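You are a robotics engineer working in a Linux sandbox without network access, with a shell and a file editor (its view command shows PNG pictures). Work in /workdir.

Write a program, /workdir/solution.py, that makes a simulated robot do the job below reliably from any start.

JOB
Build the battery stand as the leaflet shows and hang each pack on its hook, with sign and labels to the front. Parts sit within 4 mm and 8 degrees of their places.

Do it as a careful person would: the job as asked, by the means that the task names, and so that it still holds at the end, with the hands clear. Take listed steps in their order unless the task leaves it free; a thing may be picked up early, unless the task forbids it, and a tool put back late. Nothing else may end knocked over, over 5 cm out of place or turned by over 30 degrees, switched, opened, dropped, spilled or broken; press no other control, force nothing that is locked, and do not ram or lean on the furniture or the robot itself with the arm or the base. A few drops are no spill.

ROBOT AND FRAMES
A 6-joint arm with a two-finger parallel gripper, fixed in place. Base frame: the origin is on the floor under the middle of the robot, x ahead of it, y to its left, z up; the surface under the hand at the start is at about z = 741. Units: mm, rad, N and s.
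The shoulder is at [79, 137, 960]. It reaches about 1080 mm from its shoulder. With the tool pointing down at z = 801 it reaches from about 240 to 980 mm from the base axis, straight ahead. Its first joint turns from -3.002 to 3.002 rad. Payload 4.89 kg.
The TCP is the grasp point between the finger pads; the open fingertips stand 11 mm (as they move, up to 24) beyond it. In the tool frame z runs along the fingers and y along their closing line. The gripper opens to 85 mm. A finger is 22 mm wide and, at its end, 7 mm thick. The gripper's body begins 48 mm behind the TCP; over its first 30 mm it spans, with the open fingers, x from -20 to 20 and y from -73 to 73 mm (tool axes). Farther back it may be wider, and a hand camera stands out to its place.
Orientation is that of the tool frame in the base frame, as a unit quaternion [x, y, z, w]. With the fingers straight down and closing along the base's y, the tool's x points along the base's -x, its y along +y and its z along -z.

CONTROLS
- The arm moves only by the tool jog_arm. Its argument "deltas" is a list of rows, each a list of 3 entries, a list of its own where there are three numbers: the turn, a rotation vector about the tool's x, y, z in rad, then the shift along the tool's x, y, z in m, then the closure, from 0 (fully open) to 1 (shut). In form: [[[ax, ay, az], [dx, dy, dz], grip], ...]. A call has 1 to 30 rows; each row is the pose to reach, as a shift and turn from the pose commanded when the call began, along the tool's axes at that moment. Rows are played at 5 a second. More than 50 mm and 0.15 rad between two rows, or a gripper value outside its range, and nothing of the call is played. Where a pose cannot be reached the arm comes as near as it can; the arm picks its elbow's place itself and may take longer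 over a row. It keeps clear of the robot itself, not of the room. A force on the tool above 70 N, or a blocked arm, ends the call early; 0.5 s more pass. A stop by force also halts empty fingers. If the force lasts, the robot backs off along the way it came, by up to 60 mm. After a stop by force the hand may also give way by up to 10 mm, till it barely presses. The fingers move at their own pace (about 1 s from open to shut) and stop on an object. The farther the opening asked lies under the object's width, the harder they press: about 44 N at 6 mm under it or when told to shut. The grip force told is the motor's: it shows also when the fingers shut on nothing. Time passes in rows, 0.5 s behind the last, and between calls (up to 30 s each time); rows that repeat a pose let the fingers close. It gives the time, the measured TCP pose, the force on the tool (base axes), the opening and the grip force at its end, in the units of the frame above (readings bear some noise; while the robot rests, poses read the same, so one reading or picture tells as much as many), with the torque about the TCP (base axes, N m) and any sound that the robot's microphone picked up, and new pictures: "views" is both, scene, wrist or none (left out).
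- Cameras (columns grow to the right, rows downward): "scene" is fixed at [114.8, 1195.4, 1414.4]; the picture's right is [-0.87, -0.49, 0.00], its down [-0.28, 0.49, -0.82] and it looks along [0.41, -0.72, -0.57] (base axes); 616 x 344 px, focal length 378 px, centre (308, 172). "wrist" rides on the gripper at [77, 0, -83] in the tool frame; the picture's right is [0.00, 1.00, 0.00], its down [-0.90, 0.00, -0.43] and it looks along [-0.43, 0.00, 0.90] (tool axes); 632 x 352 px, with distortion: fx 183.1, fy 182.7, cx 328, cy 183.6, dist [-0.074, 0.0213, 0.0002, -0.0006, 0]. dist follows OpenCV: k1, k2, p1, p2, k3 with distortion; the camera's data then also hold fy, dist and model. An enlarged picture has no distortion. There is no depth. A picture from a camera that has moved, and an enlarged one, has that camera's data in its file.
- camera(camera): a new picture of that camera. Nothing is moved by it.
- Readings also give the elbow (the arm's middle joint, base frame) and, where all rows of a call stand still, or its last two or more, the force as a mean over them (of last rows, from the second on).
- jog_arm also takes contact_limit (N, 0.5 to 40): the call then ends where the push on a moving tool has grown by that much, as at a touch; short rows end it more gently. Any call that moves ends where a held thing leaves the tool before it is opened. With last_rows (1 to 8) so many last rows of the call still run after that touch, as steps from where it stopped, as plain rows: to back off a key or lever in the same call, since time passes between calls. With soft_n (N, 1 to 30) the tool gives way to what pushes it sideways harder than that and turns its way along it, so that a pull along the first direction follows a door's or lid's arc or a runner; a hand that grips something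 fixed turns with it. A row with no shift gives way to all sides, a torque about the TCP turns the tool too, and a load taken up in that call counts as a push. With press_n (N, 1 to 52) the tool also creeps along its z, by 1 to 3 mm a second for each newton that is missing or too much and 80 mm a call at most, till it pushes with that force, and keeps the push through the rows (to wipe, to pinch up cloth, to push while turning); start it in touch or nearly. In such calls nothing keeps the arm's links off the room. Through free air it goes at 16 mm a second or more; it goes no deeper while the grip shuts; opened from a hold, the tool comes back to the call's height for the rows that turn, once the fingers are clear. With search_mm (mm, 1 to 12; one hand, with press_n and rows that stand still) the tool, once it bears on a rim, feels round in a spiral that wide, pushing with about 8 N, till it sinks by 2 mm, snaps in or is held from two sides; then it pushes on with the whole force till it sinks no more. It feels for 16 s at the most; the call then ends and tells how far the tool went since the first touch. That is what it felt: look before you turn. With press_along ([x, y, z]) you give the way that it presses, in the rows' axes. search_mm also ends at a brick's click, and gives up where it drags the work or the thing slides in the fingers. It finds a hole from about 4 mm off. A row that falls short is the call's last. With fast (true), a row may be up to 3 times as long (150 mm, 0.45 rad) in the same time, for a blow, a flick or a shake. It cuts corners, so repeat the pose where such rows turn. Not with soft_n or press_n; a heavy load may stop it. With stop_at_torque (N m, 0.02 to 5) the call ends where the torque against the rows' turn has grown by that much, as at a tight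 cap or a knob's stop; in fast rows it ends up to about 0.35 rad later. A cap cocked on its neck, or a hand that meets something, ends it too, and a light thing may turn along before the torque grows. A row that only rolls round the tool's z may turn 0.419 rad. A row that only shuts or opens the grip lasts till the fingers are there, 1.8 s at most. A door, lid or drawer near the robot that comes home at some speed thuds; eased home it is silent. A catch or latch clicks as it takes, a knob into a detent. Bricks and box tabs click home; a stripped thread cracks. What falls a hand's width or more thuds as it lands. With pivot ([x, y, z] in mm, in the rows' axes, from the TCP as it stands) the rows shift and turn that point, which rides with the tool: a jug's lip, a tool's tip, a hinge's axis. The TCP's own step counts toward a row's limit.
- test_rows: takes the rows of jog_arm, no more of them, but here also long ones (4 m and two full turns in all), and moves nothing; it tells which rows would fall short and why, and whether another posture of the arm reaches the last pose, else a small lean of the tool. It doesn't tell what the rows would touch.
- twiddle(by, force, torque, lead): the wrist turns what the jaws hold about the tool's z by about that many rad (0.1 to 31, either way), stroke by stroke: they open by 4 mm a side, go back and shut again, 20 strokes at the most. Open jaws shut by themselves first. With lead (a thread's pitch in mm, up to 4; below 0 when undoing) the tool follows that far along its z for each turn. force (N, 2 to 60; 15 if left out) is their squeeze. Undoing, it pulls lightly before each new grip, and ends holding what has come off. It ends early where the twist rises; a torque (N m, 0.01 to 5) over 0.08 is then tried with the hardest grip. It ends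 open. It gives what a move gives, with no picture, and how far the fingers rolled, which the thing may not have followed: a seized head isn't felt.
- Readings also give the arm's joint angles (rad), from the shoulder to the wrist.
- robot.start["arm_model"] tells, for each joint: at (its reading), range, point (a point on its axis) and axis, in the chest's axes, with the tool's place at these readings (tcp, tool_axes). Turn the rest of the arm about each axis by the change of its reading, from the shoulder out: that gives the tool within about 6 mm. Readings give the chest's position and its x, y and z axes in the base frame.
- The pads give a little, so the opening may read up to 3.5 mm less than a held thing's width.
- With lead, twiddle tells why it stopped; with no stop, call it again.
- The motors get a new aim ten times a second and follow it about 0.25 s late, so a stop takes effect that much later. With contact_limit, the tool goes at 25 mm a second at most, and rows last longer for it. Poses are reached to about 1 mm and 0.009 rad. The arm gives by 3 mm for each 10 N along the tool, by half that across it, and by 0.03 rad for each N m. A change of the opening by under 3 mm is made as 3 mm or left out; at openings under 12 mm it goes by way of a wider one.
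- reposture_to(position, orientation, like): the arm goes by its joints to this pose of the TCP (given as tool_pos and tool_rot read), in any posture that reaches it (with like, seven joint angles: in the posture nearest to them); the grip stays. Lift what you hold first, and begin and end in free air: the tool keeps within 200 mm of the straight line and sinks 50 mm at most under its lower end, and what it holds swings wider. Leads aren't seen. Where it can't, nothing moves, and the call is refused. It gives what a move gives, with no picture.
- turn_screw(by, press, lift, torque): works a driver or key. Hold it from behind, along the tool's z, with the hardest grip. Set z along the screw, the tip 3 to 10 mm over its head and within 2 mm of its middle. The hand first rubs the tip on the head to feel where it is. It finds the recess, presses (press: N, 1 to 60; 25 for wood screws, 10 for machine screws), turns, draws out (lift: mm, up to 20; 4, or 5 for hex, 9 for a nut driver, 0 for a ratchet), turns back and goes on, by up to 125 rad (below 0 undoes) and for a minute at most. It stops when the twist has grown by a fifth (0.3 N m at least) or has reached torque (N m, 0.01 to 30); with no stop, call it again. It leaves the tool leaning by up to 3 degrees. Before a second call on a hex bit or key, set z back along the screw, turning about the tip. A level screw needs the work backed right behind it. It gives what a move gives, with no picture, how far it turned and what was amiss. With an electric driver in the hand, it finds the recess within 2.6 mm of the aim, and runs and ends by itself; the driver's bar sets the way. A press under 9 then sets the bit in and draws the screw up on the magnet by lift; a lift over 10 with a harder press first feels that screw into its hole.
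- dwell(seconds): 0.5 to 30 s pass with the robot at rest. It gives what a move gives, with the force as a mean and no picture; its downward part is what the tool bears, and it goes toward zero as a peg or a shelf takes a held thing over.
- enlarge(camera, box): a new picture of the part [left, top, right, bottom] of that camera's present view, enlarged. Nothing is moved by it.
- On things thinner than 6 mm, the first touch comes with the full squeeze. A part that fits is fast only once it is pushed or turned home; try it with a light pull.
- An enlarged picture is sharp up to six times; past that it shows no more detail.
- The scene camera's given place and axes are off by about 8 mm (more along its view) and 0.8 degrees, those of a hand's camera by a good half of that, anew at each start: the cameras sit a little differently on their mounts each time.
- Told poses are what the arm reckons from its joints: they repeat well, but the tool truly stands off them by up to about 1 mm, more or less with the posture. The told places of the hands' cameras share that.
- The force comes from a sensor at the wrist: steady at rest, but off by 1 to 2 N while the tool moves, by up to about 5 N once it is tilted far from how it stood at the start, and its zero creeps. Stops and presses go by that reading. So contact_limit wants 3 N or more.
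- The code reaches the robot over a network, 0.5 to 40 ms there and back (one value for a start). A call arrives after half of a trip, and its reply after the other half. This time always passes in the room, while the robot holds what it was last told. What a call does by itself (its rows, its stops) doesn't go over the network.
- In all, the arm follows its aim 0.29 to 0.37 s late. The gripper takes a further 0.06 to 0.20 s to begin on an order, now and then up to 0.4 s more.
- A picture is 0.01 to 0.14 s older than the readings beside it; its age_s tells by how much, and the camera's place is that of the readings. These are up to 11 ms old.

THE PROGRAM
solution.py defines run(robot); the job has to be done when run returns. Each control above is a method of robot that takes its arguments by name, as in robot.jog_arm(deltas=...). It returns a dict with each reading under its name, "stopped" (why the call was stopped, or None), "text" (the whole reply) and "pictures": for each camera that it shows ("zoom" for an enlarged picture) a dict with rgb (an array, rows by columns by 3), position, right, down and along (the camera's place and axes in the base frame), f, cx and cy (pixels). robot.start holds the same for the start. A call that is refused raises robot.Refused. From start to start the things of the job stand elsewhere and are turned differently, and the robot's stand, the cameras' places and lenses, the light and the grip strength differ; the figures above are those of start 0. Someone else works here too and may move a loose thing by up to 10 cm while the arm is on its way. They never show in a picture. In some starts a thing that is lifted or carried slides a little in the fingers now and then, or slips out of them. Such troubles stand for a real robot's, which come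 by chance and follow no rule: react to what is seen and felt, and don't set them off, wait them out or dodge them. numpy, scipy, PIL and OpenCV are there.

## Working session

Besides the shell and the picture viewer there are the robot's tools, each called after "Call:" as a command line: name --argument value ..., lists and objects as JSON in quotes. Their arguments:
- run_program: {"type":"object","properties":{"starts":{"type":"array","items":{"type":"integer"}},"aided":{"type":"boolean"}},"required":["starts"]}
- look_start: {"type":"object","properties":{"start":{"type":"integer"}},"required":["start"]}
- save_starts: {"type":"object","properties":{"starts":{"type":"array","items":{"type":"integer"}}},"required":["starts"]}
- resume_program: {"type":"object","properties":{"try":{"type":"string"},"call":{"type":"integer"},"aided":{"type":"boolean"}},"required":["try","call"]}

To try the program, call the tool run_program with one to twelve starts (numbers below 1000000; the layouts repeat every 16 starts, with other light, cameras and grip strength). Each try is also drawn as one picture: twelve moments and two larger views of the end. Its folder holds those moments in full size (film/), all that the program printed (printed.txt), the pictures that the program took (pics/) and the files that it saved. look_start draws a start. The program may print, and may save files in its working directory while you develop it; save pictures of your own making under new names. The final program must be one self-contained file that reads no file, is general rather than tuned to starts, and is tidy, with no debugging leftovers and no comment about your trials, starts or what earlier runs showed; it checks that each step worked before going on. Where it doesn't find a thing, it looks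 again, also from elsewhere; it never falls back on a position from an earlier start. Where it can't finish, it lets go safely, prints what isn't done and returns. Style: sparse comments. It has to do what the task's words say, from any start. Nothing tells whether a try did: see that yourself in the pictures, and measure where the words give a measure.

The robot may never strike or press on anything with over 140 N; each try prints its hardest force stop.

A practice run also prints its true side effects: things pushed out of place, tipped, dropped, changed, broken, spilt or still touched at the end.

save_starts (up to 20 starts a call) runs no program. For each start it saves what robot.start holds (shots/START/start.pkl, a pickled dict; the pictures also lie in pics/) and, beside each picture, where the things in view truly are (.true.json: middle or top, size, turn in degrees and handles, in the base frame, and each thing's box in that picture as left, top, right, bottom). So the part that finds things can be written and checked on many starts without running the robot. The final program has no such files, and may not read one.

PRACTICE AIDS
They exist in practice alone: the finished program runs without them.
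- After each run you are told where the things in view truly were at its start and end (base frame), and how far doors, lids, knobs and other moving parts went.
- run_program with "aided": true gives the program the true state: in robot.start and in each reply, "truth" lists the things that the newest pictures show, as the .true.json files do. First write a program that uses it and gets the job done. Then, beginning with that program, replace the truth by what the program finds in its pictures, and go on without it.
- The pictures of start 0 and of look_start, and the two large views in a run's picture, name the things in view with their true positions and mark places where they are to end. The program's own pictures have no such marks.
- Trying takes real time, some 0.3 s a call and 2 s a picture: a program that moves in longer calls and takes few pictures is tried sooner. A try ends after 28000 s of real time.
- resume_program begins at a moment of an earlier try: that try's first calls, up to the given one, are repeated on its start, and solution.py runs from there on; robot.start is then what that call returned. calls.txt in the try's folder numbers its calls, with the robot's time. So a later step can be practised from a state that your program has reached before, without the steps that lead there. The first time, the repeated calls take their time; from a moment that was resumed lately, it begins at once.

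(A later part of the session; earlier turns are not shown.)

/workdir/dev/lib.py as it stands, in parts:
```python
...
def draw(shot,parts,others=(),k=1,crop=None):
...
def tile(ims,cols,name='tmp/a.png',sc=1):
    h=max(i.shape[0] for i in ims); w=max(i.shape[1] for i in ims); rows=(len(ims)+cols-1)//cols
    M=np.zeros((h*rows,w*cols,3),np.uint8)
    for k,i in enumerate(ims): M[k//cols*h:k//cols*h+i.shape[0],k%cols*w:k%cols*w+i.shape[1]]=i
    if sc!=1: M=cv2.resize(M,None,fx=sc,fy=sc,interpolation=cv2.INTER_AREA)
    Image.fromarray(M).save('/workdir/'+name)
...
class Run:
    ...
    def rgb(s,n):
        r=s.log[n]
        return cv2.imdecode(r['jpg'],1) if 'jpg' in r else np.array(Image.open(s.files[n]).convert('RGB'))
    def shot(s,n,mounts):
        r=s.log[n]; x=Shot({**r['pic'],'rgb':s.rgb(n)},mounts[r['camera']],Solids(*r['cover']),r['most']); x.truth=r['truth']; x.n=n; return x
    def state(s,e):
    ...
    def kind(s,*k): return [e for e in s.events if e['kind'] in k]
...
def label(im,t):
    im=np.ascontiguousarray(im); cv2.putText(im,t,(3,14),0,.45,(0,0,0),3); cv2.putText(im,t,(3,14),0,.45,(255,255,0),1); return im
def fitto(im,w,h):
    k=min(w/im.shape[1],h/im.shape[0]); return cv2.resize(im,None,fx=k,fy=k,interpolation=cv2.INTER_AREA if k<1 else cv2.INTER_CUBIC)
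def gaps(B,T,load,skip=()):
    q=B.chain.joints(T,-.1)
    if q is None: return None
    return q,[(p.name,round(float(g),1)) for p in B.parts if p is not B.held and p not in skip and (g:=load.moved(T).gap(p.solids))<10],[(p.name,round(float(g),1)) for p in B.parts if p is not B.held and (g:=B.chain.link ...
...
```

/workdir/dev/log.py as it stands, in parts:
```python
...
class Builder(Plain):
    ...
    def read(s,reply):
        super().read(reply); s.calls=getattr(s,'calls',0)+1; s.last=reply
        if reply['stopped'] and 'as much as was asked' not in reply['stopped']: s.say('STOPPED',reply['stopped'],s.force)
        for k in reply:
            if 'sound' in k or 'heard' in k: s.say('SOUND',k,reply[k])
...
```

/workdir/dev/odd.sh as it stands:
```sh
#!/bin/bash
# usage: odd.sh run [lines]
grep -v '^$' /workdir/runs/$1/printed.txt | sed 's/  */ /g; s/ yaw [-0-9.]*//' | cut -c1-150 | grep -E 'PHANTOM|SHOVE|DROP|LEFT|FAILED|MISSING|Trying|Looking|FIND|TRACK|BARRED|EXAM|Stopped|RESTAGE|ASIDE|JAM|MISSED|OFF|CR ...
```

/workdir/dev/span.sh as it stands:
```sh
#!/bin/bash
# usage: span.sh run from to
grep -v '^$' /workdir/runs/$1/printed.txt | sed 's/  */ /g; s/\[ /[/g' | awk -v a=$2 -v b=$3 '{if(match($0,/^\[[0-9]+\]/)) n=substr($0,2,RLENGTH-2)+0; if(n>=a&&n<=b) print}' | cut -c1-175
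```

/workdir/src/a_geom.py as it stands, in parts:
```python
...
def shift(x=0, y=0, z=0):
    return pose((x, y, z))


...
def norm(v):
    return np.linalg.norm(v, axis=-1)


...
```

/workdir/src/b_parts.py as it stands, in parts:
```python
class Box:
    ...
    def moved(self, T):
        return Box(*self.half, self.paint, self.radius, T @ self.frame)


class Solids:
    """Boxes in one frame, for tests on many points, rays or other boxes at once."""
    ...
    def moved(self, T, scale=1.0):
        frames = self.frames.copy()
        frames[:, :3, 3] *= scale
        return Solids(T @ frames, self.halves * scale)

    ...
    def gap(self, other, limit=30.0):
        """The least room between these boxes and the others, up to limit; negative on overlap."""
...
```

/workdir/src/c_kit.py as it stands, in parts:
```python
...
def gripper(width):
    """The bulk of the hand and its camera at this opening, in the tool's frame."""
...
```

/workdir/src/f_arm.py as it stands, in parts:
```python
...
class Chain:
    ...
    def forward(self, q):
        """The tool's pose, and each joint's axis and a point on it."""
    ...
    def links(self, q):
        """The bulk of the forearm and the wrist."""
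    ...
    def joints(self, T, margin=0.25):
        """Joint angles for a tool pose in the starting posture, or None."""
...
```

```bash
cd /workdir; for s in 12 14 15 16 17 19 20; do echo "== $s"; dev/odd.sh 024_start$s 60 | grep -v -E 'Trying again: the .* slipped|FIND|SOUND|EXAM|built' | cut -c1-100; done; for s in 26 18; do echo "== $s"; dev/odd.sh 024_start$s 60 | grep -v -E 'Trying again: the .* slipped|FIND' | cut -c1-140; done
```

```text
== 12
[143] DROP cross bar [ 65.3 22.5 260.3]
[553] DROP sign [238.1 -17.3 250.4]
[619] measure sign 0.77 MISSING ERR [0.6 1.1 0.1] tilt 0.0/2 mark -0.72
[632] TRACK foot [0. 0. 0.][0. 0. 0.] ERR [ 0.8 -1. 0.3] tilt 0.0/0
[639] measure sign 0.80 MISSING ERR [0.6 1.1 0.1] tilt 0.0/2 mark -0.63
[661] check sign OFF [-0.6 -1.2 -0.2]
[688] confirm post 0.00 FAILED ERR [-0. -1.2 -0.5] tilt 0.4/1
[700] TRACK foot [0. 0. 0.][0. 0. 0.] ERR [ 0.8 -1. 0.3] tilt 0.0/0
== 14
[145] DROP cross bar [ 54.6 313.6 176.2]
[571] DROP sign [ 79.7 218.5 265.7]
== 15
[146] DROP cross bar [ 59.9 -233.4 218.9]
[559] DROP sign [ -1.7 -156. 274. ]
[592] RESTAGE sign [-0.1 -1. -0. ] [-128.8 -9.1 27.7]
[614] LEFT [-0. -1. -0.] [-17.1 -87.2 186.4]
== 16
[156] DROP cross bar [ -9.2 219.5 249.2]
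[555] DROP sign [ 20.3 89.6 267.8]
[587] RESTAGE sign [ 0.1 -1. 0. ] [-173.8 -38.8 23.7]
[613] LEFT [-0. -1. 0.] [-90.9 -66.7 181.9]
== 17
[145] DROP cross bar [-50. 87.3 256. ]
[555] DROP sign [-121.6 204.8 246.3]
== 19
[142] DROP cross bar [241.7 -5. 252.6]
[552] DROP sign [173.5 -43.3 272.3]
== 20
[142] DROP cross bar [-290.4 -59.9 147.2]
[540] DROP sign [ 0.7 28. 279.6]
== 26
[146] DROP cross bar [-107.8 119.5 251.4]
[147] SOUND heard thud
[179] EXAMINE cross bar [491. 495.7 761.9] 0.54 [486.6 508.1 760.9][ -18.8 117.8 -120.2] ERR [ 0.5 0.9 -1. ] tilt 89.0/89
[202] STOPPED stopped in row 1: the force on the tool passed its limit at 227 N (the readings are from after the stop); the commanded pose i
[203] BARRED 4, 25, 26, 27, 28, 29, 30 (row 2: the arm would meet the robot's body; short by 22.0 mm and 0.0 rad; another posture of the arm
[204] BARRED , 16, 17, 18, 19, 20, 21 (row 2: the arm would meet the robot's body; short by 103.0 mm and 0.0 rad; another posture of the arm
[205] BARRED 5, 16, 17, 18, 19, 20, 21 (row 2: the arm would meet the robot's body; short by 25.0 mm and 0.0 rad; another posture of the arm
[206] BARRED 6, 17, 18, 19, 20, 21, 22 (row 2: the arm would meet the robot's body; short by 47.0 mm and 0.0 rad; another posture of the arm
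[207] BARRED 6, 17, 18, 19, 20, 21, 22 (row 2: the arm would meet the robot's body; short by 10.0 mm and 0.0 rad; another posture of the arm
[208] BARRED 4, 25, 26, 27, 28, 29, 30 (row 2: the arm would meet the robot's body; short by 24.0 mm and 0.0 rad; another posture of the arm
[209] BARRED , 16, 17, 18, 19, 20, 21 (row 2: the arm would meet the robot's body; short by 106.0 mm and 0.0 rad; another posture of the arm
[210] BARRED 5, 16, 17, 18, 19, 20, 21 (row 2: the arm would meet the robot's body; short by 23.0 mm and 0.0 rad; another posture of the arm
[211] BARRED 6, 17, 18, 19, 20, 21, 22 (row 2: the arm would meet the robot's body; short by 48.0 mm and 0.0 rad; another posture of the arm
[212] BARRED 6, 17, 18, 19, 20, 21, 22 (row 2: the arm would meet the robot's body; short by 11.0 mm and 0.0 rad; another posture of the arm
[213] BARRED 15, 16, 17, 18, 19, 20 (row 13: the arm would meet the robot's body; short by 6.0 mm and 2.513 rad; another posture of the arm 
[214] BARRED 6, 17, 18, 19, 20, 21, 22 (row 4: the arm would meet the robot's body; short by 66.0 mm and 0.0 rad; another posture of the arm
[215] BARRED 7, 18, 19, 20, 21, 22, 23 (row 4: the arm would meet the robot's body; short by 51.0 mm and 0.0 rad; another posture of the arm
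[216] BARRED 17, 18, 19, 20, 21, 22 (row 15: the arm would meet the robot's body; short by 5.0 mm and 2.601 rad; another posture of the arm 
[217] BARRED , 18, 19, 20, 21, 22, 23 (row 15: the arm would meet the robot's body; short by 5.0 mm and 2.67 rad; another posture of the arm
[218] BARRED 7, 18, 19, 20, 21, 22, 23 (row 4: the arm would meet the robot's body; short by 36.0 mm and 0.0 rad; another posture of the arm
[219] BARRED 7, 18, 19, 20, 21, 22, 23 (row 4: the arm would meet the robot's body; short by 67.0 mm and 0.0 rad; another posture of the arm
[220] BARRED 8, 19, 20, 21, 22, 23, 24 (row 4: the arm would meet the robot's body; short by 95.0 mm and 0.0 rad; another posture of the arm
[221] BARRED 9, 20, 21, 22, 23, 24, 25 (row 4: the arm would meet the robot's body; short by 70.0 mm and 0.0 rad; another posture of the arm
[222] BARRED 9, 20, 21, 22, 23, 24, 25 (row 4: the arm would meet the robot's body; short by 77.0 mm and 0.0 rad; another posture of the arm
Trying again: the arm fell short.
[591] measure sign 0.18 MISSING ERR [ 33. -34.1 -0.2] tilt 0.0/0 BIG mark 0.58
[602] TRACK board [-34. 33.1 -1.6][ 0. 0. -0.] ERR [-0. -0.9 -1.7] tilt 0.0/0
[622] DROP sign [-119.3 199.8 240.8]
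[623] SOUND heard thud
[654] EXAMINE sign [548.8 560.4 773.5] 0.88 [516.5 557.2 771.5][-62.5 69.5 -57.4] ERR [-0.4 -0.4 -0.2] tilt 88.3/88
[654] RESTAGE sign [-0.2 -1. 0. ] [-179.5 59.5 24.3]
[678] LEFT [-0. -1. -0.] [ -8.6 1.5 182.1]
[700] SOUND heard thud
Trying again: the fingers missed the sign.
[722] EXAMINE sign [500.9 380.6 944. ] 0.81 [554.9 443.7 752.9][ 44.1 100.7 98.5] ERR [ 1.5 -0.9 0.9] tilt 91.4/92
[722] RESTAGE sign [ 0. 1. -0.] [-82.9 81.6 3.9]
[747] LEFT [-0. 1. -0.] [ -8.8 1.6 182.1]
[761] measure sign 0.58 MISSING ERR [-1. 0.2 -1. ] tilt 90.2/91 mark -0.18
[772] EXAMINE sign [501. 380.6 943.9] 0.76 [525.7 409.8 930.5][ 86.3 -32.2 -32.1] ERR [-1.3 0.2 -0.6] tilt 90.5/91
[791] lower left 18.0 [-0.6 -0.6 0.3] [0.09, -0.12, 0.01] JAM
[797] lower left 17.7 [-0.6 -0.6 0.5] [0.08, -0.12, 0.02] JAM
[805] lower left 17.3 [-0.6 -0.7 -0.3] [0.08, -0.13, 0.01] JAM
[815] lower left 17.2 [-0.7 -0.4 -0.3] [0.05, -0.16, 0.02] JAM
[821] lower left 16.6 [-0.3 -0.5 0.2] [0.07, -0.06, 0.03] JAM
Trying again: the sign won't go into its place.
[835] confirm post 0.19 FAILED ERR [-1. 0.7 -0.4] tilt 0.7/1
[846] TRACK foot [0. 0. 0.][0. 0. 0.] ERR [-0.5 1. -1. ] tilt 0.0/0
The stand is built and the packs hang on their hooks.
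== 18
[134] measure cross bar 0.16 MISSING ERR [-146.3 -44. 8.3] tilt 0.0/0 BIG 
[146] TRACK board [0. 0. 0.][0. 0. 0.] ERR [ 1.4 -0.2 0.8] tilt 0.0/0
[152] measure cross bar 0.15 MISSING ERR [-146.3 -44. 8.3] tilt 0.0/0 BIG 
[162] EXAMINE cross bar [564.3 548. 753.3] 0.52 [588. 397.2 732.3][-0.3 -0.1 -4.8] ERR [-0. 0.3 0.5] tilt 0.3/0
[175] DROP cross bar [ 34.1 -51.9 227.3]
[176] SOUND heard thud
[208] EXAMINE cross bar [561. 310. 758.2] 0.61 [561.6 309.5 743.9][ -0.2 0.1 -26.6] ERR [-0.6 0.3 0.2] tilt 0.2/0
[593] DROP sign [ 103.1 -181.9 277.9]
[594] SOUND heard thud
[627] EXAMINE sign [525.6 499.5 743.3] 0.74 [557.6 490.8 751.7][-84.8 -67. 52.1] ERR [ 0.2 -0.5 -0.1] tilt 102.5/102
[627] RESTAGE sign [ 0. -1. -0.2] [-242.5 -94.1 12.1]
[649] LEFT [ 0. -1. -0.] [ 31.6 -76.5 186.5]
[678] confirm post 0.21 FAILED ERR [ 0. -0. 0.] tilt 0.1/0
[689] TRACK foot [0. 0. 0.][0. 0. 0.] ERR [-0.2 -0.7 0.3] tilt 0.0/0
[721] measure sign 0.76 MISSING ERR [0.5 1.5 0.3] tilt 0.0/2 mark -0.23
[732] TRACK foot [0. 0. 0.][0. 0. 0.] ERR [-0.2 -0.7 0.3] tilt 0.0/0
[765] measure sign 0.77 MISSING ERR [0.6 0.3 0.6] tilt 1.9/2 mark -0.51
[777] TRACK foot [0. 0. 0.][0. 0. 0.] ERR [ 0.4 -0.7 0.2] tilt 0.0/0
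The stand is built and the packs hang on their hooks.
```

```bash
cd /workdir && dev/span.sh 024_start26 179 245 | grep -v BARRED | cut -c1-170; sed -n '190,203p;222,226p' runs/024_start26/calls.txt | cut -c1-260; echo; dev/span.sh 024_start18 620 790 | grep -v -E 'post|hook|pack' | cut -c1-150
```

```text
[179] EXAMINE cross bar [491. 495.7 761.9] 0.54 [486.6 508.1 760.9][-18.8 117.8 -120.2] ERR [0.5 0.9 -1. ] yaw 0.5 tilt 89.0/89
[179] take cross bar [-128.8 13.8 10.5][80.9 46.7 46.7] lean 58 open 35
[184] confirm cross bar 0.67 [0. -0. 0.2][-0.2 0. 0. ] ERR [-0.4 -0.8 -0.8] yaw 0.6 tilt 88.8/89
[189] closed 20.9
[189] took 20.9 71.6 [-2.3 -1.7 -1. ]
[193] confirm post 0.77 [-1.4 0.2 -0.1][0.2 0.4 0.8] ERR [-2.1 0.5 -0.3] yaw 1.0 tilt 0.5/0
[195] regauge cross bar [-0.1 0. 0.2][0. -0.1 0.1] ERR [-0.9 -1.5 -0.4] yaw 0.2 tilt 0.3/0 w 20.9 71.3 1.9s
[199] lower left 0.6 [-0.1 -3.4 -2. ] [-0.45, -0.06, 0.09] 
[202] STOPPED stopped in row 1: the force on the tool passed its limit at 227 N (the readings are from after the stop); the commanded pose is now the measured one [-4.6 -
Trying again: the arm fell short.
[224] ===== cross bar 3 t 328.7
[232] measure post 0.72 [0.1 0.3 0.2][-0. 0. 0.] ERR [-0.1 0.7 -0.9] yaw -0.1 tilt 0.1/0 
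[232] measure post 0.73 [1.5 -0.2 0.1][-0.2 -0.4 -0.6] ERR [-0.5 1.2 -0.2] yaw 0.4 tilt 0.1/0 
[238] measure cross bar 0.43 [-0. 0.5 0.3][0.1 0.1 0. ] ERR [-0.2 0.7 -0.3] yaw 0.0 tilt 0.1/0 
190 293.9 s jog_arm
191 294.1 s test_rows
192 299.9 s jog_arm
193 299.9 s enlarge
194 300.1 s enlarge
195 300.1 s enlarge
196 303.3 s jog_arm
197 304.9 s jog_arm
198 305.9 s jog_arm
199 310.4 s jog_arm
200 311.4 s jog_arm
201 313.5 s jog_arm
202 316.9 s jog_arm
203 317.3 s test_rows
222 321.8 s test_rows
223 322.1 s test_rows
224 328.7 s jog_arm
225 328.9 s test_rows
226 330.1 s jog_arm

[627] EXAMINE sign [525.6 499.5 743.3] 0.74 [557.6 490.8 751.7][-84.8 -67. 52.1] ERR [0.2 -0.5 -0.1] yaw -0.5 tilt 102.5/102
[627] RESTAGE sign [0. -1. -0.2] [-242.5 -94.1 12.1]
[627] take sign [0. -20.2 43.2][0. -127.3 -127.3] lean 13 open 61
[631] confirm sign 0.79 [-0. 0.1 0.1][0.1 0. -0. ] ERR [0.1 -0.4 0. ] yaw -0.5 tilt 102.4/102
[636] closed 47.5
[636] took 47.5 86.1 [-0.9 0.1 0.7]
[639] regauge sign [-0.4 0.2 0.4][0. 0.4 -0.2] ERR [0.1 -0.4 0.7] yaw 0.5 tilt 102.3/102 w 47.5 86.8 1.3s
[644] regauge sign [0.1 -0.2 -0. ][0.1 0.2 -0.2] ERR [-0.2 -0. 0.8] yaw 0.1 tilt 90.1/90 w 47.5 86.7 1.4s
[646] lower left 0.3 [-0.5 0. 1.4] [-0.07, -0.14, 0.0] 
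[649] LEFT [0. -1. -0.] [31.6 -76.5 186.5]
[649] ===== sign 3 t 1052.7
[663] measure sign 0.66 [-0.5 0.1 -0. ][-0.1 0.1 0.3] ERR [-0.5 0.2 0.7] yaw -0.1 tilt 90.1/90 mark -0.05
[663] take sign [0. -12.5 64.7][-160. 0. 0.] lean 70 open 41
[667] confirm sign 0.88 [-0. -0.2 -0. ][-0.1 -0. 0.1] ERR [-0.5 0.1 0.7] yaw -0.0 tilt 90.2/90
[673] closed 5.9
[673] took 5.9 90.9 [1.9 -1.3 1. ]
[689] spot foot (array([546.7, 248.2, 825.2]), np.float64(0.983), 'ERR [-0.3 -0.7 69.2] yaw -0.0 tilt 0.0/0 BIG', '0.68')
[689] TRACK foot [0. 0. 0.][0. 0. 0.] ERR [-0.2 -0.7 0.3] yaw -0.1 tilt 0.0/0
[705] regauge sign [-3.1 0. -20.1][0.1 1.4 -0.1] ERR [0.4 0.5 -1.4] yaw -0.3 tilt 1.1/1 w 5.9 91.1 1.4s
[708] lower left -1.0 [-0.6 -0.1 1. ] [-0.01, -0.1, -0.01] 
[721] measure sign 0.76 MISSING ERR [0.5 1.5 0.3] yaw -0.1 tilt 0.0/2 mark -0.23
[732] spot foot (array([547. , 248.4, 849.7]), np.float64(0.983), 'ERR [-0.4 -1. 93.7] yaw -0.1 tilt 0.0/0 BIG', '0.61')
[732] TRACK foot [0. 0. 0.][0. 0. 0.] ERR [-0.2 -0.7 0.3] yaw -0.1 tilt 0.0/0
[738] measure sign 0.82 [-0.5 -0.2 0.5][1.9 -0.1 0. ] ERR [0. 0.2 0.7] yaw -0.1 tilt 1.9/2 mark 0.08
[738] check sign True [-0.8 -1.5 0.2]
[738] ===== inspect
[765] measure foot 0.68 [0.6 0. -0.1][0. 0. 0.] ERR [0.4 -0.7 0.2] yaw -0.1 tilt 0.0/0 
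[765] measure cross bar 0.58 [0.1 0.4 -0.6][1.5 -0.1 -0. ] ERR [-0.2 -0.3 -0.6] yaw -0.0 tilt 1.6/2 
[765] measure sign 0.77 MISSING ERR [0.6 0.3 0.6] yaw -0.1 tilt 1.9/2 mark -0.51
[777] spot foot (array([546.6, 248.3, 850.1]), np.float64(0.983), 'ERR [-0.1 -0.7 94.1] yaw -0.0 tilt 0.0/0 BIG', '0.64')
[777] TRACK foot [0. 0. 0.][0. 0. 0.] ERR [0.4 -0.7 0.2] yaw -0.1 tilt 0.0/0
[783] measure sign 0.77 [-0.7 -0.1 0.1][-0.1 -0.1 -0. ] ERR [-0.1 0.2 0.7] yaw -0.1 tilt 1.8/2 mark 0.07
```

```bash
cd /workdir && export OMP_NUM_THREADS=1 && cat > /tmp/t1.py <<'E'
exec(open('/workdir/dev/lib.py').read())
R=Run('024_start18'); ims=[]
e=[e for e in R.kind('examine') if e['call']<627][-1]; B=R.state(e)
for k in range(3): ims.append(fitto(draw(B.shot(e['first']+k),[]),400,260))
for c in (663,738):
    e=[e for e in R.kind('measure') if e['call']<c][-1]; B=R.state(e)
    for n in e['shots'][-1]: ims.append(fitto(draw(B.shot(n),[]),400,260))
R=Run('024_start26')
e=[e for e in R.kind('regauge') if e['call']<195][-1]; B=R.state(e)
ims.append(fitto(draw(B.shot(e['first']),[]),400,260)); ims.append(fitto(draw(B.shot(e['first']+1),[]),400,260))
print(R.log[e['first']]['angles'],B.tool,B.chain.range.T,B.chain.forward(R.log[e['first']]['angles'])[2])
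tile(ims,3)
E
python3 /tmp/t1.py; ls runs/024_start26/film
```

```text
[ 1.02  1.04  0.8   0.27  2.45 -1.57] [[  0.94  -0.     0.33 414.  ]
 [  0.33  -0.    -0.94 477.3 ]
 [  0.     1.     0.   967.8 ]
 [  0.     0.     0.     1.  ]] [[-2.97 -1.66  0.03 -1.15 -2.97 -3.05]
 [ 2.97  1.95  2.86  4.76  2.97  3.05]] [[  59.9     0.    959.9 ]
 [ -57.89   71.85  959.9 ]
 [ 245.39  317.48 1173.19]
 [ 441.95  639.79 1067.77]
 [ 333.53  705.93 1067.77]
 [ 366.48  611.55  967.72]]
00_0s.png
01_54s.png
02_95s.png
03_157s.png
04_221s.png
05_317s.png
06_436s.png
07_610s.png
08_793s.png
09_1000s.png
10_1197s.png
11_1356s.png
```

View /workdir/tmp/a.png

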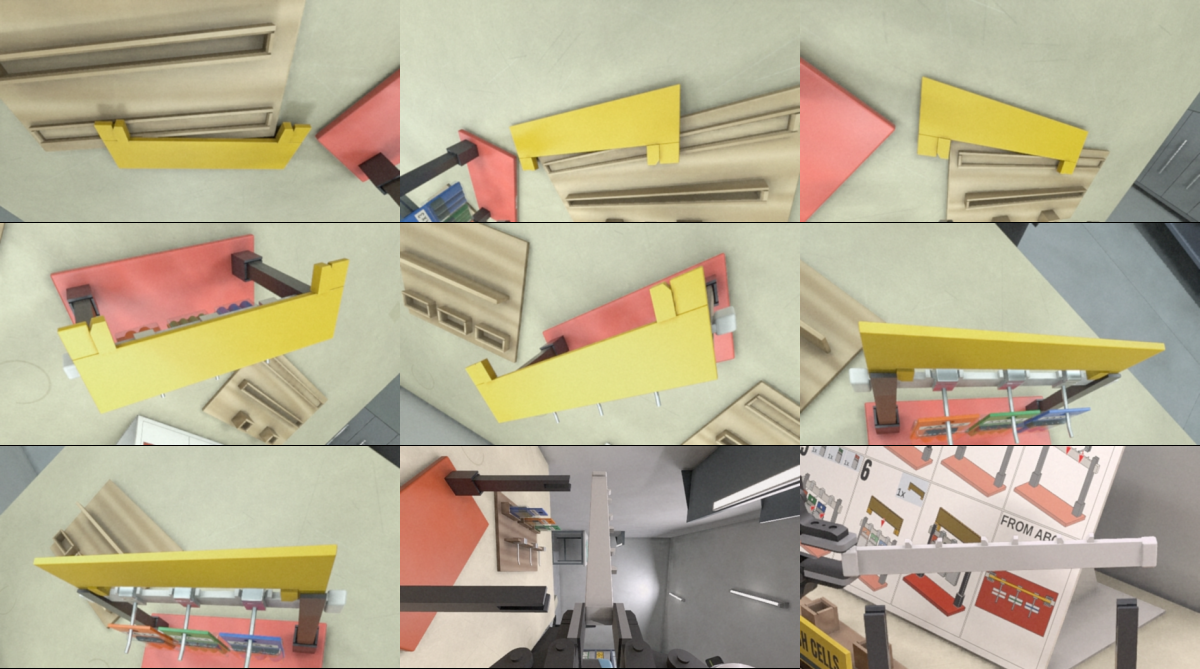

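View /workdir/runs/024_start26/film/05_317s.png

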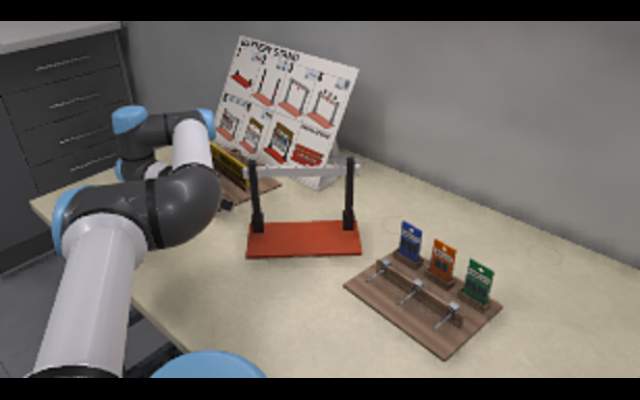

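```bash
cd /workdir && export OMP_NUM_THREADS=1 && grep -a -E '^\[(202|203|213)\]' runs/024_start26/printed.txt | cut -c1-330; cat > /tmp/t1.py <<'E'
exec(open('/workdir/dev/lib.py').read())
R=Run('024_start26')
e=[e for e in R.kind('regauge') if e['call']<195][-1]; B=R.state(e)
T=shift(z=-65)@B.tool
for z in (0,30,70):
    U=T@shift(z=-z); q=B.chain.joints(U,-.1); print(q,gaps(B,U,gripper(85)))
    L=B.chain.links(q); print([gripper(85).moved(U).gap(Solids(L.frames[k],L.halves[k])) for k in range(3)])
for r in R.log:
    if 195<r['call']<240: print(r['call'],r['angles'],r['tool'][:3,3],r['width'])
E
python3 /tmp/t1.py
```

```text
[202] STOPPED stopped in row 1: the force on the tool passed its limit at 227 N (the readings are from after the stop); the commanded pose is now the measured one [ -4.6  -7.4 -15.9]
[203] BARRED 4, 25, 26, 27, 28, 29, 30 (row 2: the arm would meet the robot's body; short by 22.0 mm and 0.0 rad; another posture of the arm reaches the last pose)
[213] BARRED  15, 16, 17, 18, 19, 20 (row 13: the arm would meet the robot's body; short by 6.0 mm and 2.513 rad; another posture of the arm reaches the last pose)
[ 1.02  1.11  0.84  0.38  2.46 -1.57] (array([ 1.02,  1.11,  0.84,  0.38,  2.46, -1.57]), [], [])
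[np.float64(11.318647248883607), np.float64(15.050248371509447), np.float64(-96.96043379863283)]
[ 1.05  1.19  0.68  0.3   2.43 -1.57] (array([ 1.05,  1.19,  0.68,  0.3 ,  2.43, -1.57]), [], [])
[np.float64(6.742782419769107), np.float64(15.057403359007225), np.float64(-96.95497569337448)]
[ 1.09  1.33  0.39  0.15  2.39 -1.57] (array([ 1.09,  1.33,  0.39,  0.15,  2.39, -1.57]), [], [])
[np.float64(-4.890600457275518), np.float64(15.06059876274984), np.float64(-96.95492685185248)]
227 [0.8  0.21 1.82 2.23 2.04 0.16] [ 446.   434.4 1009.3] 85.2
228 [0.8  0.21 1.82 2.23 2.04 0.16] [ 446.   434.4 1009.3] 85.2
231 [ 0.14  0.18  1.77  1.89  1.08 -0.72] [ 546.2  320.  1009.3] 85.2
232 [ 0.14  0.18  1.77  1.89  1.08 -0.72] [ 546.2  320.  1009.3] 85.2
235 [ 0.18  0.18  1.7   1.83  1.07 -0.68] [ 546.1  339.4 1040.8] 85.2
238 [0.77 0.2  1.75 2.15 2.04 0.14] [ 465.8  431.2 1040.3] 85.2
```

```bash
cd /workdir && dev/odd.sh 024_start23 12 | grep -v -E 'Trying again: the .* slipped|FIND' | cut -c1-140;  dev/odd.sh 024_start25 12 | grep -v -E 'Trying again: the .* slipped|FIND' | cut -c1-140
```

```text
[57] STOPPED stopped in row 9: the held thing left the tool; the commanded pose is now the measured one [ 0.3 1.2 -0.7]
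[57] SOUND heard thud
[85] EXAMINE post [642. 586.8 747.9] 0.58 [639.7 667.9 744.7][ 69.2 -67.3 71.1] ERR [ 0.1 0.2 -0.1] tilt 88.3/89
[183] DROP cross bar [ 32.4 156. 245.9]
[184] SOUND heard thud
[217] EXAMINE cross bar [519.3 628.1 744.8] 0.68 [509.9 636.2 742.8][82.3 33.9 41.5] ERR [0.1 0.6 0.3] tilt 86.4/86
[602] DROP sign [ 9.7 44.1 265.2]
[144] DROP cross bar [-281.2 64.4 141.5]
[145] SOUND heard thud
[176] EXAMINE cross bar [ 834.4 -285.2 843.5] 0.23 [ 785.7 -306.3 751.9][ -8.4 26.1 -132.6] ERR [ 31. 181.4 68.9] tilt 21.6/0 BIG
[188] EXAMINE cross bar [ 789.1 -295.9 783. ] 0.35 [ 859.4 -232.4 751.2][16.4 6.5 44.8] ERR [ 73.9 -185.7 53.2] tilt 17.2/0 BIG
[209] EXAMINE cross bar [ 689.6 -375. 855.5] 0.34 [ 858.9 -244.2 771.6][-148.1 -61.6 10.7] ERR [ 65.2 183.3 -61.1] tilt 159.3/0 BIG
[219] EXAMINE cross bar [ 748.6 -338.8 765. ] 0.26 [ 795.2 -311.9 772.2][ 63.4 -154.2 -38.7] ERR [ 24.8 -175.1 -85.3] tilt 152.4/0 BIG
[240] EXAMINE cross bar [ 850.7 -240.2 858.7] 0.31 [ 865.7 -226.7 753.3][13.1 6.4 44.9] ERR [ 82.1 -187.4 47.2] tilt 14.2/0 BIG
[251] EXAMINE cross bar [ 671.3 -151.2 766.8] 0.61 [ 673.4 -151.7 754.3][-0.7 -0.3 46.3] ERR [-0.2 -0.6 -0.1] tilt 0.7/0
[623] DROP sign [-133.8 91. 236.5]
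[624] SOUND heard thud
```

```bash
cd /workdir && for s in 15 16 26; do grep -a -A5 -E 'take (sign|cross bar) .*lean ([5-8][0-9])' runs/024_start$s/printed.txt | sed 's/  */ /g' | cut -c1-140; grep -a -E 'regauge sign' runs/024_start$s/printed.txt | tail -1| sed 's/  */ /g' | cut -c1-140; done; dev/span.sh 024_start26 785 875 | cut -c1-150
```

```text
[629] take sign [ -0. -12.5 64.4][-160. -0. 0.] lean 68 open 41
[633] confirm sign 0.81 [-0.1 0.1 -0.2][-0.9 -0. -0. ] ERR [-0.1 0.2 -0.1] yaw 0.4 tilt 89.2/89
[638] closed 5.6
[638] took 5.6 81.8 [ 1.1 -1.1 -1.4]
[642] confirm post 0.75 [ 0.2 0.2 -0.1][ 0.2 -0.2 0.3] ERR [0.7 0.5 0.2] yaw 0.1 tilt 1.0/1
[644] regauge sign [ 0.1 0.2 -9.2][ 0.1 -0.1 0. ] ERR [-0.3 -0.3 -4.6] yaw -0.2 tilt 0.1/0 BIG w 5.6 81.8 1.4s
[644] regauge sign [ 0.1 0.2 -9.2][ 0.1 -0.1 0. ] ERR [-0.3 -0.3 -4.6] yaw -0.2 tilt 0.1/0 BIG w 5.6 81.8 1.4s
[627] take sign [ -0. -17.8 51.9][-142. -0. 0.] lean 53 open 58
[631] confirm sign 0.74 [-0.3 0.6 -0.2][-0.4 -0.1 -0.1] ERR [-0.4 0.4 -0.2] yaw 0.5 tilt 90.9/91
[636] closed 5.8
[636] took 5.8 23.4 [0. 1.3 1.9]
[641] confirm post 0.86 [ 0.6 1. -0.7][ 0.2 -0.2 -0.2] ERR [-0.6 1.4 -0.7] yaw -0.4 tilt 1.2/1
[643] regauge sign [ -0.1 -0.2 -18.1][-0.1 0.2 0. ] ERR [-0. -0.1 -1.9] yaw -0.2 tilt 0.3/1 w 5.8 23.0 1.4s
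[643] regauge sign [ -0.1 -0.2 -18.1][-0.1 0.2 0. ] ERR [-0. -0.1 -1.9] yaw -0.2 tilt 0.3/1 w 5.8 23.0 1.4s
[179] take cross bar [-128.8 13.8 10.5][80.9 46.7 46.7] lean 58 open 35
[184] confirm cross bar 0.67 [ 0. -0. 0.2][-0.2 0. 0. ] ERR [-0.4 -0.8 -0.8] yaw 0.6 tilt 88.8/89
[189] closed 20.9
[189] took 20.9 71.6 [-2.3 -1.7 -1. ]
[193] confirm post 0.77 [-1.4 0.2 -0.1][0.2 0.4 0.8] ERR [-2.1 0.5 -0.3] yaw 1.0 tilt 0.5/0
[195] regauge cross bar [-0.1 0. 0.2][ 0. -0.1 0.1] ERR [-0.9 -1.5 -0.4] yaw 0.2 tilt 0.3/0 w 20.9 71.3 1.9s
--
[692] take sign [ 0.1 -18.8 52.5][-142. -0. 0.] lean 53 open 61
[696] confirm sign 0.77 [ 0.2 -0.4 0.2][-0.1 0.2 0.3] ERR [ 0.4 -0.1 -1.1] yaw -0.0 tilt 90.7/91
[700] SOUND heard thud
[701] closed 0.0
Trying again: the fingers missed the sign.
[703] ===== sign 4 t 1019.3
--
[772] take sign [-0. 17.8 52.5][142. -0. -0.] lean 53 open 59
[777] confirm sign 0.81 [-0.1 0.3 0. ][0.3 0. 0.1] ERR [-1.4 0.3 -0.6] yaw -0.0 tilt 90.8/91
[782] closed 5.5
[782] took 5.5 70.1 [-1.9 -1.1 -0. ]
[786] confirm post 0.50 [-0.1 -0.2 0.1][-0.1 0. 0.4] ERR [-0.8 0.4 -0.8] yaw 0.1 tilt 0.8/1
[788] regauge sign [ 4.2 -0.4 -26.2][ 0. -6.1 -0.1] ERR [-0.9 -1.3 1.7] yaw 0.9 tilt 5.9/7 w 6.0 69.7 1.3s
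[861] regauge sign [ 0.1 -0.1 -0.3][ 0.1 -0.1 0.1] ERR [-0.5 -0.1 0.6] yaw 0.0 tilt 0.2/1 w 5.5 69.2 1.2s
[786] confirm post 0.50 [-0.1 -0.2 0.1][-0.1 0. 0.4] ERR [-0.8 0.4 -0.8] yaw 0.1 tilt 0.8/1
[788] regauge sign [4.2 -0.4 -26.2][0. -6.1 -0.1] ERR [-0.9 -1.3 1.7] yaw 0.9 tilt 5.9/7 w 6.0 69.7 1.3s
[791] lower left 18.0 [-0.6 -0.6 0.3] [0.09, -0.12, 0.01] JAM
[794] regauge sign [-0. 0.1 -0.2][0.1 0.1 -0. ] ERR [-1.2 -2.2 1.7] yaw 0.2 tilt 0.2/4 BIG w 6.0 69.5 1.2s
[797] lower left 17.7 [-0.6 -0.6 0.5] [0.08, -0.12, 0.02] JAM
[800] regauge sign [-0. 0.3 -0.3][0.1 0.1 0. ] ERR [-1.4 -1.7 1.6] yaw 0.2 tilt 0.1/4 BIG w 6.0 69.3 1.3s
[805] lower left 17.3 [-0.6 -0.7 -0.3] [0.08, -0.13, 0.01] JAM
[808] regauge sign [0.1 0.1 -0.2][-0. -0. 0.] ERR [-1.2 -1.9 1.1] yaw 0.2 tilt 0.1/3 BIG w 5.5 69.3 1.0s
[815] lower left 17.2 [-0.7 -0.4 -0.3] [0.05, -0.16, 0.02] JAM
[818] regauge sign [0. 0.2 -0.5][0.1 -0. -0. ] ERR [-1.3 -1.5 0.7] yaw 0.2 tilt 0.1/3 w 5.5 69.3 1.0s
[821] lower left 16.6 [-0.3 -0.5 0.2] [0.07, -0.06, 0.03] JAM
[824] regauge sign [-0. 0.1 -0.4][0. -0. 0.] ERR [-1.2 -0.7 0.3] yaw 0.3 tilt 0.0/3 w 5.5 69.6 1.1s
Trying again: the sign won't go into its place.
[824] ===== sign 6 t 1235.7
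[832] measure post 0.73 [-0.2 0.3 0.5][-0. 0. -0.2] ERR [-1. 0.7 -0.4] yaw -0.0 tilt 0.7/1 
[832] measure post 0.73 [0. 0.3 0.3][0.1 -0.1 0.1] ERR [-1.1 0.9 -0.1] yaw 0.3 tilt 0.9/1 
[835] confirm post 0.19 FAILED ERR [-1. 0.7 -0.4] yaw -0.0 tilt 0.7/1
[846] spot foot (array([482.8, 360.7, 838.8]), np.float64(0.953), 'ERR [-0.6 0.4 65.8] yaw 0.2 tilt 0.0/0 BIG', '0.60')
[846] TRACK foot [0. 0. 0.][0. 0. 0.] ERR [-0.5 1. -1. ] yaw -0.3 tilt 0.0/0
[856] measure post 0.60 [0.6 0.1 0.4][0.2 0. -0. ] ERR [-0.4 0.6 0.1] yaw -0.1 tilt 0.9/1 
[856] measure post 0.57 [0.2 0.1 0.5][0.1 -0. 0.3] ERR [-0.9 1. 0.4] yaw 0.6 tilt 1.0/1 
[861] regauge sign [0.1 -0.1 -0.3][0.1 -0.1 0.1] ERR [-0.5 -0.1 0.6] yaw 0.0 tilt 0.2/1 w 5.5 69.2 1.2s
[868] lower left -0.1 [-0.6 -0.5 0.1] [0.06, -0.07, 0.02] 
```

```bash
cd /workdir && dev/span.sh 024_start23 600 790 | grep -v -E 'measure post|=====|FIND' | cut -c1-150 | head -40; echo; dev/span.sh 024_start25 623 900 | grep -v -E 'measure post|=====|FIND' | cut -c1-150 | head -48
```

```text
[602] DROP sign [9.7 44.1 265.2]
Trying again: the sign slipped out of the fingers.
[625] EXAMINE sign [594.5 467. 921. ] 0.81 [412.5 501.9 735. ][18.1 120.5 116.5] ERR [-0.5 -1.1 0.2] yaw 0.2 tilt 92.0/92
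[625] RESTAGE sign [0. 1. -0.] [-125.7 -199.3 4.3]
[625] take sign [0. 21.7 40.7][90. -0. -0.] lean 2 open 58
[629] confirm sign 0.81 [0.3 0.5 0.2][0.2 0. -0.5] ERR [-0.1 -0.6 0.4] yaw 0.3 tilt 92.2/92
[634] closed 44.3
[634] took 44.3 42.8 [0.3 0. 0.6]
[637] regauge sign [0.1 -0.1 0.2][-0.1 -0.2 -0. ] ERR [-0. -0.7 0.6] yaw 0.4 tilt 92.4/92 w 44.3 42.9 1.5s
[641] regauge sign [-0.1 0.2 -0.2][0. -0. 0.] ERR [0.2 -0.2 0.3] yaw -0.1 tilt 90.0/90 w 44.3 42.8 1.5s
[644] lower left -0.1 [0.1 -0.2 1. ] [0.01, -0.02, -0.02] 
[647] LEFT [-0. 1. -0.] [-51.6 -25.9 177.4]
[661] measure sign 0.73 [0.4 -0.5 -0. ][-0.8 -0.1 0.1] ERR [-0.1 0. 0.2] yaw -0.2 tilt 89.3/89 mark 0.56
[661] take sign [-0. 17. 57.9][150. -0. -0.] lean 59 open 50
[665] confirm sign 0.85 [-0. -0.2 0.1][-0.1 0. -0. ] ERR [-0.2 -0.1 0.3] yaw -0.2 tilt 89.2/89
[670] SOUND heard thud
[671] closed 0.0
Trying again: the fingers missed the sign.
[691] EXAMINE sign [594.4 466.8 921.1] 0.75 [689.8 351.4 738.2][42.2 -93.4 -106.4] ERR [-0.2 0.7 -0.1] yaw -0.0 tilt 83.6/85
[691] RESTAGE sign [-0. 1. 0.1] [38.1 43.1 12. ]
[691] take sign [2.6 20. 40.7][89.9 -5.9 -5.9] lean 12 open 58
[696] confirm sign 0.82 [0.1 0.2 0.4][0.9 -0. -0. ] ERR [-0.1 0.4 0.3] yaw -0.1 tilt 84.5/85
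[701] closed 44.3
[701] took 44.3 42.7 [0.5 0.1 -0.1]
[704] regauge sign [0.5 0.2 0.2][0. -0.2 -0. ] ERR [-0.5 0.1 0.2] yaw 0.1 tilt 84.5/85 w 44.3 42.9 1.4s
[708] regauge sign [-0.1 -0.3 -0.1][0.1 0. -0.1] ERR [0.2 -0. 0.7] yaw -0.2 tilt 90.1/90 w 44.3 43.3 1.5s
[710] lower left -0.1 [0.7 0.4 1.1] [-0.07, 0.09, -0.01] 
[713] LEFT [-0. 1. -0.] [-51.8 -26.2 177.4]
[727] measure sign 0.70 [-0.2 -0.3 -0.3][-0.7 0.1 0. ] ERR [-0.3 0.1 0.2] yaw -0.1 tilt 89.4/89 mark 0.55
[727] take sign [-0. 17. 57.9][150. -0. -0.] lean 59 open 50
[731] confirm sign 0.84 [-0.1 -0.3 0.1][-0.1 -0. -0. ] ERR [-0.5 -0.2 0.3] yaw -0.1 tilt 89.3/89
[736] closed 0.0
Trying again: the fingers missed the sign.
[756] EXAMINE sign [594.2 466.6 921.4] 0.74 [674.3 318.8 735.5][26.2 -114.8 -112. ] ERR [-0.8 -0.3 -0.2] yaw 0.4 tilt 91.5/92
[756] RESTAGE sign [-0. 1. -0.] [63.8 36.2 5. ]
[756] take sign [-0. 20.2 40.7][90. -0. -0.] lean 2 open 58
[761] confirm sign 0.81 [0.1 0.3 0.4][0.4 -0.1 0.1] ERR [-0.7 -0.2 0.2] yaw 0.4 tilt 91.9/92
[767] closed 44.3
[767] took 44.3 42.5 [0.4 -0.2 0.5]
[770] regauge sign [-0.2 0.2 0. ][0. 0.1 -0. ] ERR [-0.1 -0.1 -0.1] yaw 0.4 tilt 92.0/92 w 44.3 42.2 1.1s

[623] DROP sign [-133.8 91. 236.5]
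[624] SOUND heard thud
Trying again: the sign slipped out of the fingers.
[655] EXAMINE sign [585.3 -313.8 759.2] 0.70 [615.2 -323.8 755.1][-69.3 -52.9 56.1] ERR [0.1 -0.1 -0.2] yaw 0.5 tilt 82.8/83
[655] RESTAGE sign [0. -1. 0.1] [-101.9 -5.2 14. ]
[655] take sign [-35.4 -20. 41. ][-88.7 17.7 -17.7] lean 26 open 59
[659] confirm sign 0.76 [-0. 0.2 0.2][-0.1 0. 0.1] ERR [0.1 0.1 0. ] yaw 0.5 tilt 82.8/83
[664] closed 44.8
[664] took 44.8 71.3 [-1.2 -1.1 1.1]
[667] regauge sign [-0.2 -0.4 -0.6][-0.1 0.5 -0.1] ERR [-0.5 0.3 0.3] yaw 0.0 tilt 82.7/83 w 44.8 70.8 1.5s
[671] regauge sign [0. -0.3 -0.1][-0.1 0.2 -0.1] ERR [-0.4 -0.2 0.2] yaw 0.0 tilt 89.7/90 w 44.8 71.1 1.7s
[673] lower left 19.3 [0.8 -0.5 0.6] [0.39, -0.13, 0.05] JAM
[676] LEFT [0. -1. -0.] [2.7 -23.7 198.1]
[690] measure sign 0.40 MISSING ERR [-0.3 -5.3 -0.9] yaw -0.1 tilt 90.1/95 BIG mark -0.74
[702] EXAMINE sign [492.7 -371.1 938.3] 0.00 [499.9 -373.3 908.6][13.5 -13. -123.5] ERR [1.1 -4.9 2.6] yaw -1.7 tilt 15.3/95 BIG
[713] SOUND heard thud
[720] EXAMINE sign [585.9 -291.5 778.6] 0.84 [610.2 -289.4 774.4][-52.4 110.7 -78.9] ERR [-0.8 -0.3 0.7] yaw -0.3 tilt 106.9/106
[720] RESTAGE sign [-0.1 -1. -0.3] [-142.5 24.5 20. ]
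[720] take sign [27.1 -18.7 41. ][-0. -127.3 -127.3] lean 17 open 59
[724] confirm sign 0.72 [0.2 0. -0.2][0.3 0. -0.1] ERR [-0.5 -0.4 0.5] yaw -0.3 tilt 106.6/106
[729] closed 44.8
[729] took 44.8 69.8 [1.3 -1. -0.6]
[732] regauge sign [0.2 0.3 0.1][0. 0.1 -0. ] ERR [-0.2 -0.1 0.1] yaw -0.3 tilt 106.5/106 w 44.8 70.0 1.4s
[736] regauge sign [-0.1 -0. -0.2][0. 0. 0.1] ERR [0.1 0.6 0.4] yaw -0.1 tilt 90.0/90 w 44.8 69.7 1.4s
[738] lower left 19.6 [0.8 -0.1 0.4] [0.16, 0.05, 0.0] JAM
[741] LEFT [-0. -1. 0.] [3.5 -34.5 198.8]
[755] measure sign 0.40 MISSING ERR [-0.3 -7. 1.5] yaw -1.0 tilt 89.8/85 BIG mark 0.74
[767] EXAMINE sign [492.8 -370.7 937.9] 0.46 [461.9 -349.8 935. ][-41.7 88.7 -90. ] ERR [0.1 -0.7 0.9] yaw -0.5 tilt 85.0/85
[787] EXAMINE sign [468.3 -297.3 845. ] 0.21 [536. -417.3 895.8][-22. -93.8 78.6] ERR [-80.7 4.9 21.7] yaw 66.1 tilt 86.5/85 BIG
[797] EXAMINE sign [482.3 -269.9 842.1] 0.26 [573.2 -392.1 896. ][-7.4 -113.1 88.8] ERR [-96.4 4.6 14.6] yaw -87.4 tilt 97.0/85 BIG
[810] SOUND heard thud
[817] EXAMINE sign [609.9 -344.6 836.9] 0.16 [762.6 -292.2 848.7][102.2 29.9 -92.2] ERR [-19.8 350.4 -281.2] yaw 73.6 tilt 90.8/92 BIG
[827] EXAMINE sign [617.4 -423.4 776.1] 0.08 [781.8 -313.4 756.1][-15.3 35. -132.3] ERR [-315.2 309.4 221.2] yaw -20.9 tilt 30.0/92 BIG
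[847] EXAMINE sign [812.8 -293.7 869. ] 0.11 [782.1 -337.1 760.2][5.2 21. -130.3] ERR [-274.7 394.4 84.8] yaw -17.8 tilt 17.2/92 BIG
[856] EXAMINE sign [881.5 -221.4 863.7] 0.12 [905.6 -201.8 865. ][113.3 43.6 -95.2] ERR [-28.7 345. -479.3] yaw -19.4 tilt 100.2/92 BIG
[876] EXAMINE sign [304.2 -271.9 750.3] 0.72 [274.9 -259.4 751.9][-57.3 89.2 -85.4] ERR [0.2 0.4 0.9] yaw 0.4 tilt 92.5/92
[876] RESTAGE sign [0. -1. -0.] [70.5 -231.6 5.4]
[876] take sign [2.8 -21.5 41. ][8.1 -123.4 -123.4] lean 8 open 59
[880] confirm sign 0.73 [0.1 0.2 -0.1][0. 0. 0.] ERR [0.3 0.6 0.8] yaw 0.4 tilt 92.5/92
[887] closed 44.8
[887] took 44.8 69.2 [0.6 0.5 -0.5]
[890] regauge sign [0.3 -0. -0.2][-0. -0.1 -0.1] ERR [0.7 0.3 -0.1] yaw 0.3 tilt 92.5/92 w 44.8 69.6 1.1s
[895] regauge sign [0.3 0.1 -0.1][0. -0.1 -0. ] ERR [0.1 0.7 -0.2] yaw 0.5 tilt 90.0/90 w 44.8 69.4 1.1s
[897] lower left 20.8 [1.3 0. 1. ] [0.14, 0.09, 0.0] JAM
[900] LEFT [0. -1. -0.] [2.3 -23.5 199.6]
```

```bash
cd /workdir && export OMP_NUM_THREADS=1 && cat > /tmp/t1.py <<'E'
exec(open('/workdir/dev/lib.py').read())
R=Run('024_start25'); last=None; ims=[]
for n,r in enumerate(R.log):
    for t in r['truth']:
        if t['name']=='cross bar' and r['call']>560 and (last is None or norm(np.array(t['centre'])-last)>1.5):
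            print(r['call'],t['centre'],t['tilt']); last=np.array(t['centre'])
    if 610<r['call']<672: print(r['call'],r['camera'],[t['centre'] for t in r['truth'] if t['name']=='cross bar'],end='; ')
    if r['call'] in (659,666,667,670,671) or 630<r['call']<645: ims.append(label(fitto(R.rgb(n),400,230),str(r['call'])))
tile(ims[-9:],3)
E
python3 /tmp/t1.py
```

```text
561 [492.0, -371.0, 899.0] 2
611 wrist [[492.0, -371.0, 899.0]]; 615 wrist [[492.0, -371.0, 899.0]]; 631 wrist [[492.0, -371.0, 899.0]]; 632 wrist [[492.0, -371.0, 899.0]]; 636 wrist [[492.0, -371.0, 899.0]]; 637 wrist [[492.0, -371.0, 899.0]]; 640 wrist [[492.0, -371.0, 899.0]]; 643 wrist [[492.0, -371.0, 899.0]]; 646 wrist [[492.0, -371.0, 899.0]]; 649 wrist [[492.0, -371.0, 899.0]]; 652 wrist [[492.0, -371.0, 899.0]]; 655 wrist [[492.0, -371.0, 899.0]]; 659 wrist [[492.0, -371.0, 899.0]]; 666 [489.0, -372.0, 917.0] 11
666 wrist [[489.0, -372.0, 917.0]]; 667 scene [[489.0, -372.0, 917.0]]; 670 [490.0, -373.0, 916.0] 10
670 wrist [[490.0, -373.0, 916.0]]; 671 scene [[490.0, -373.0, 916.0]]; 1713 [489.0, -375.0, 917.0] 11
1755 [488.0, -377.0, 916.0] 11
1917 [487.0, -381.0, 915.0] 11
```

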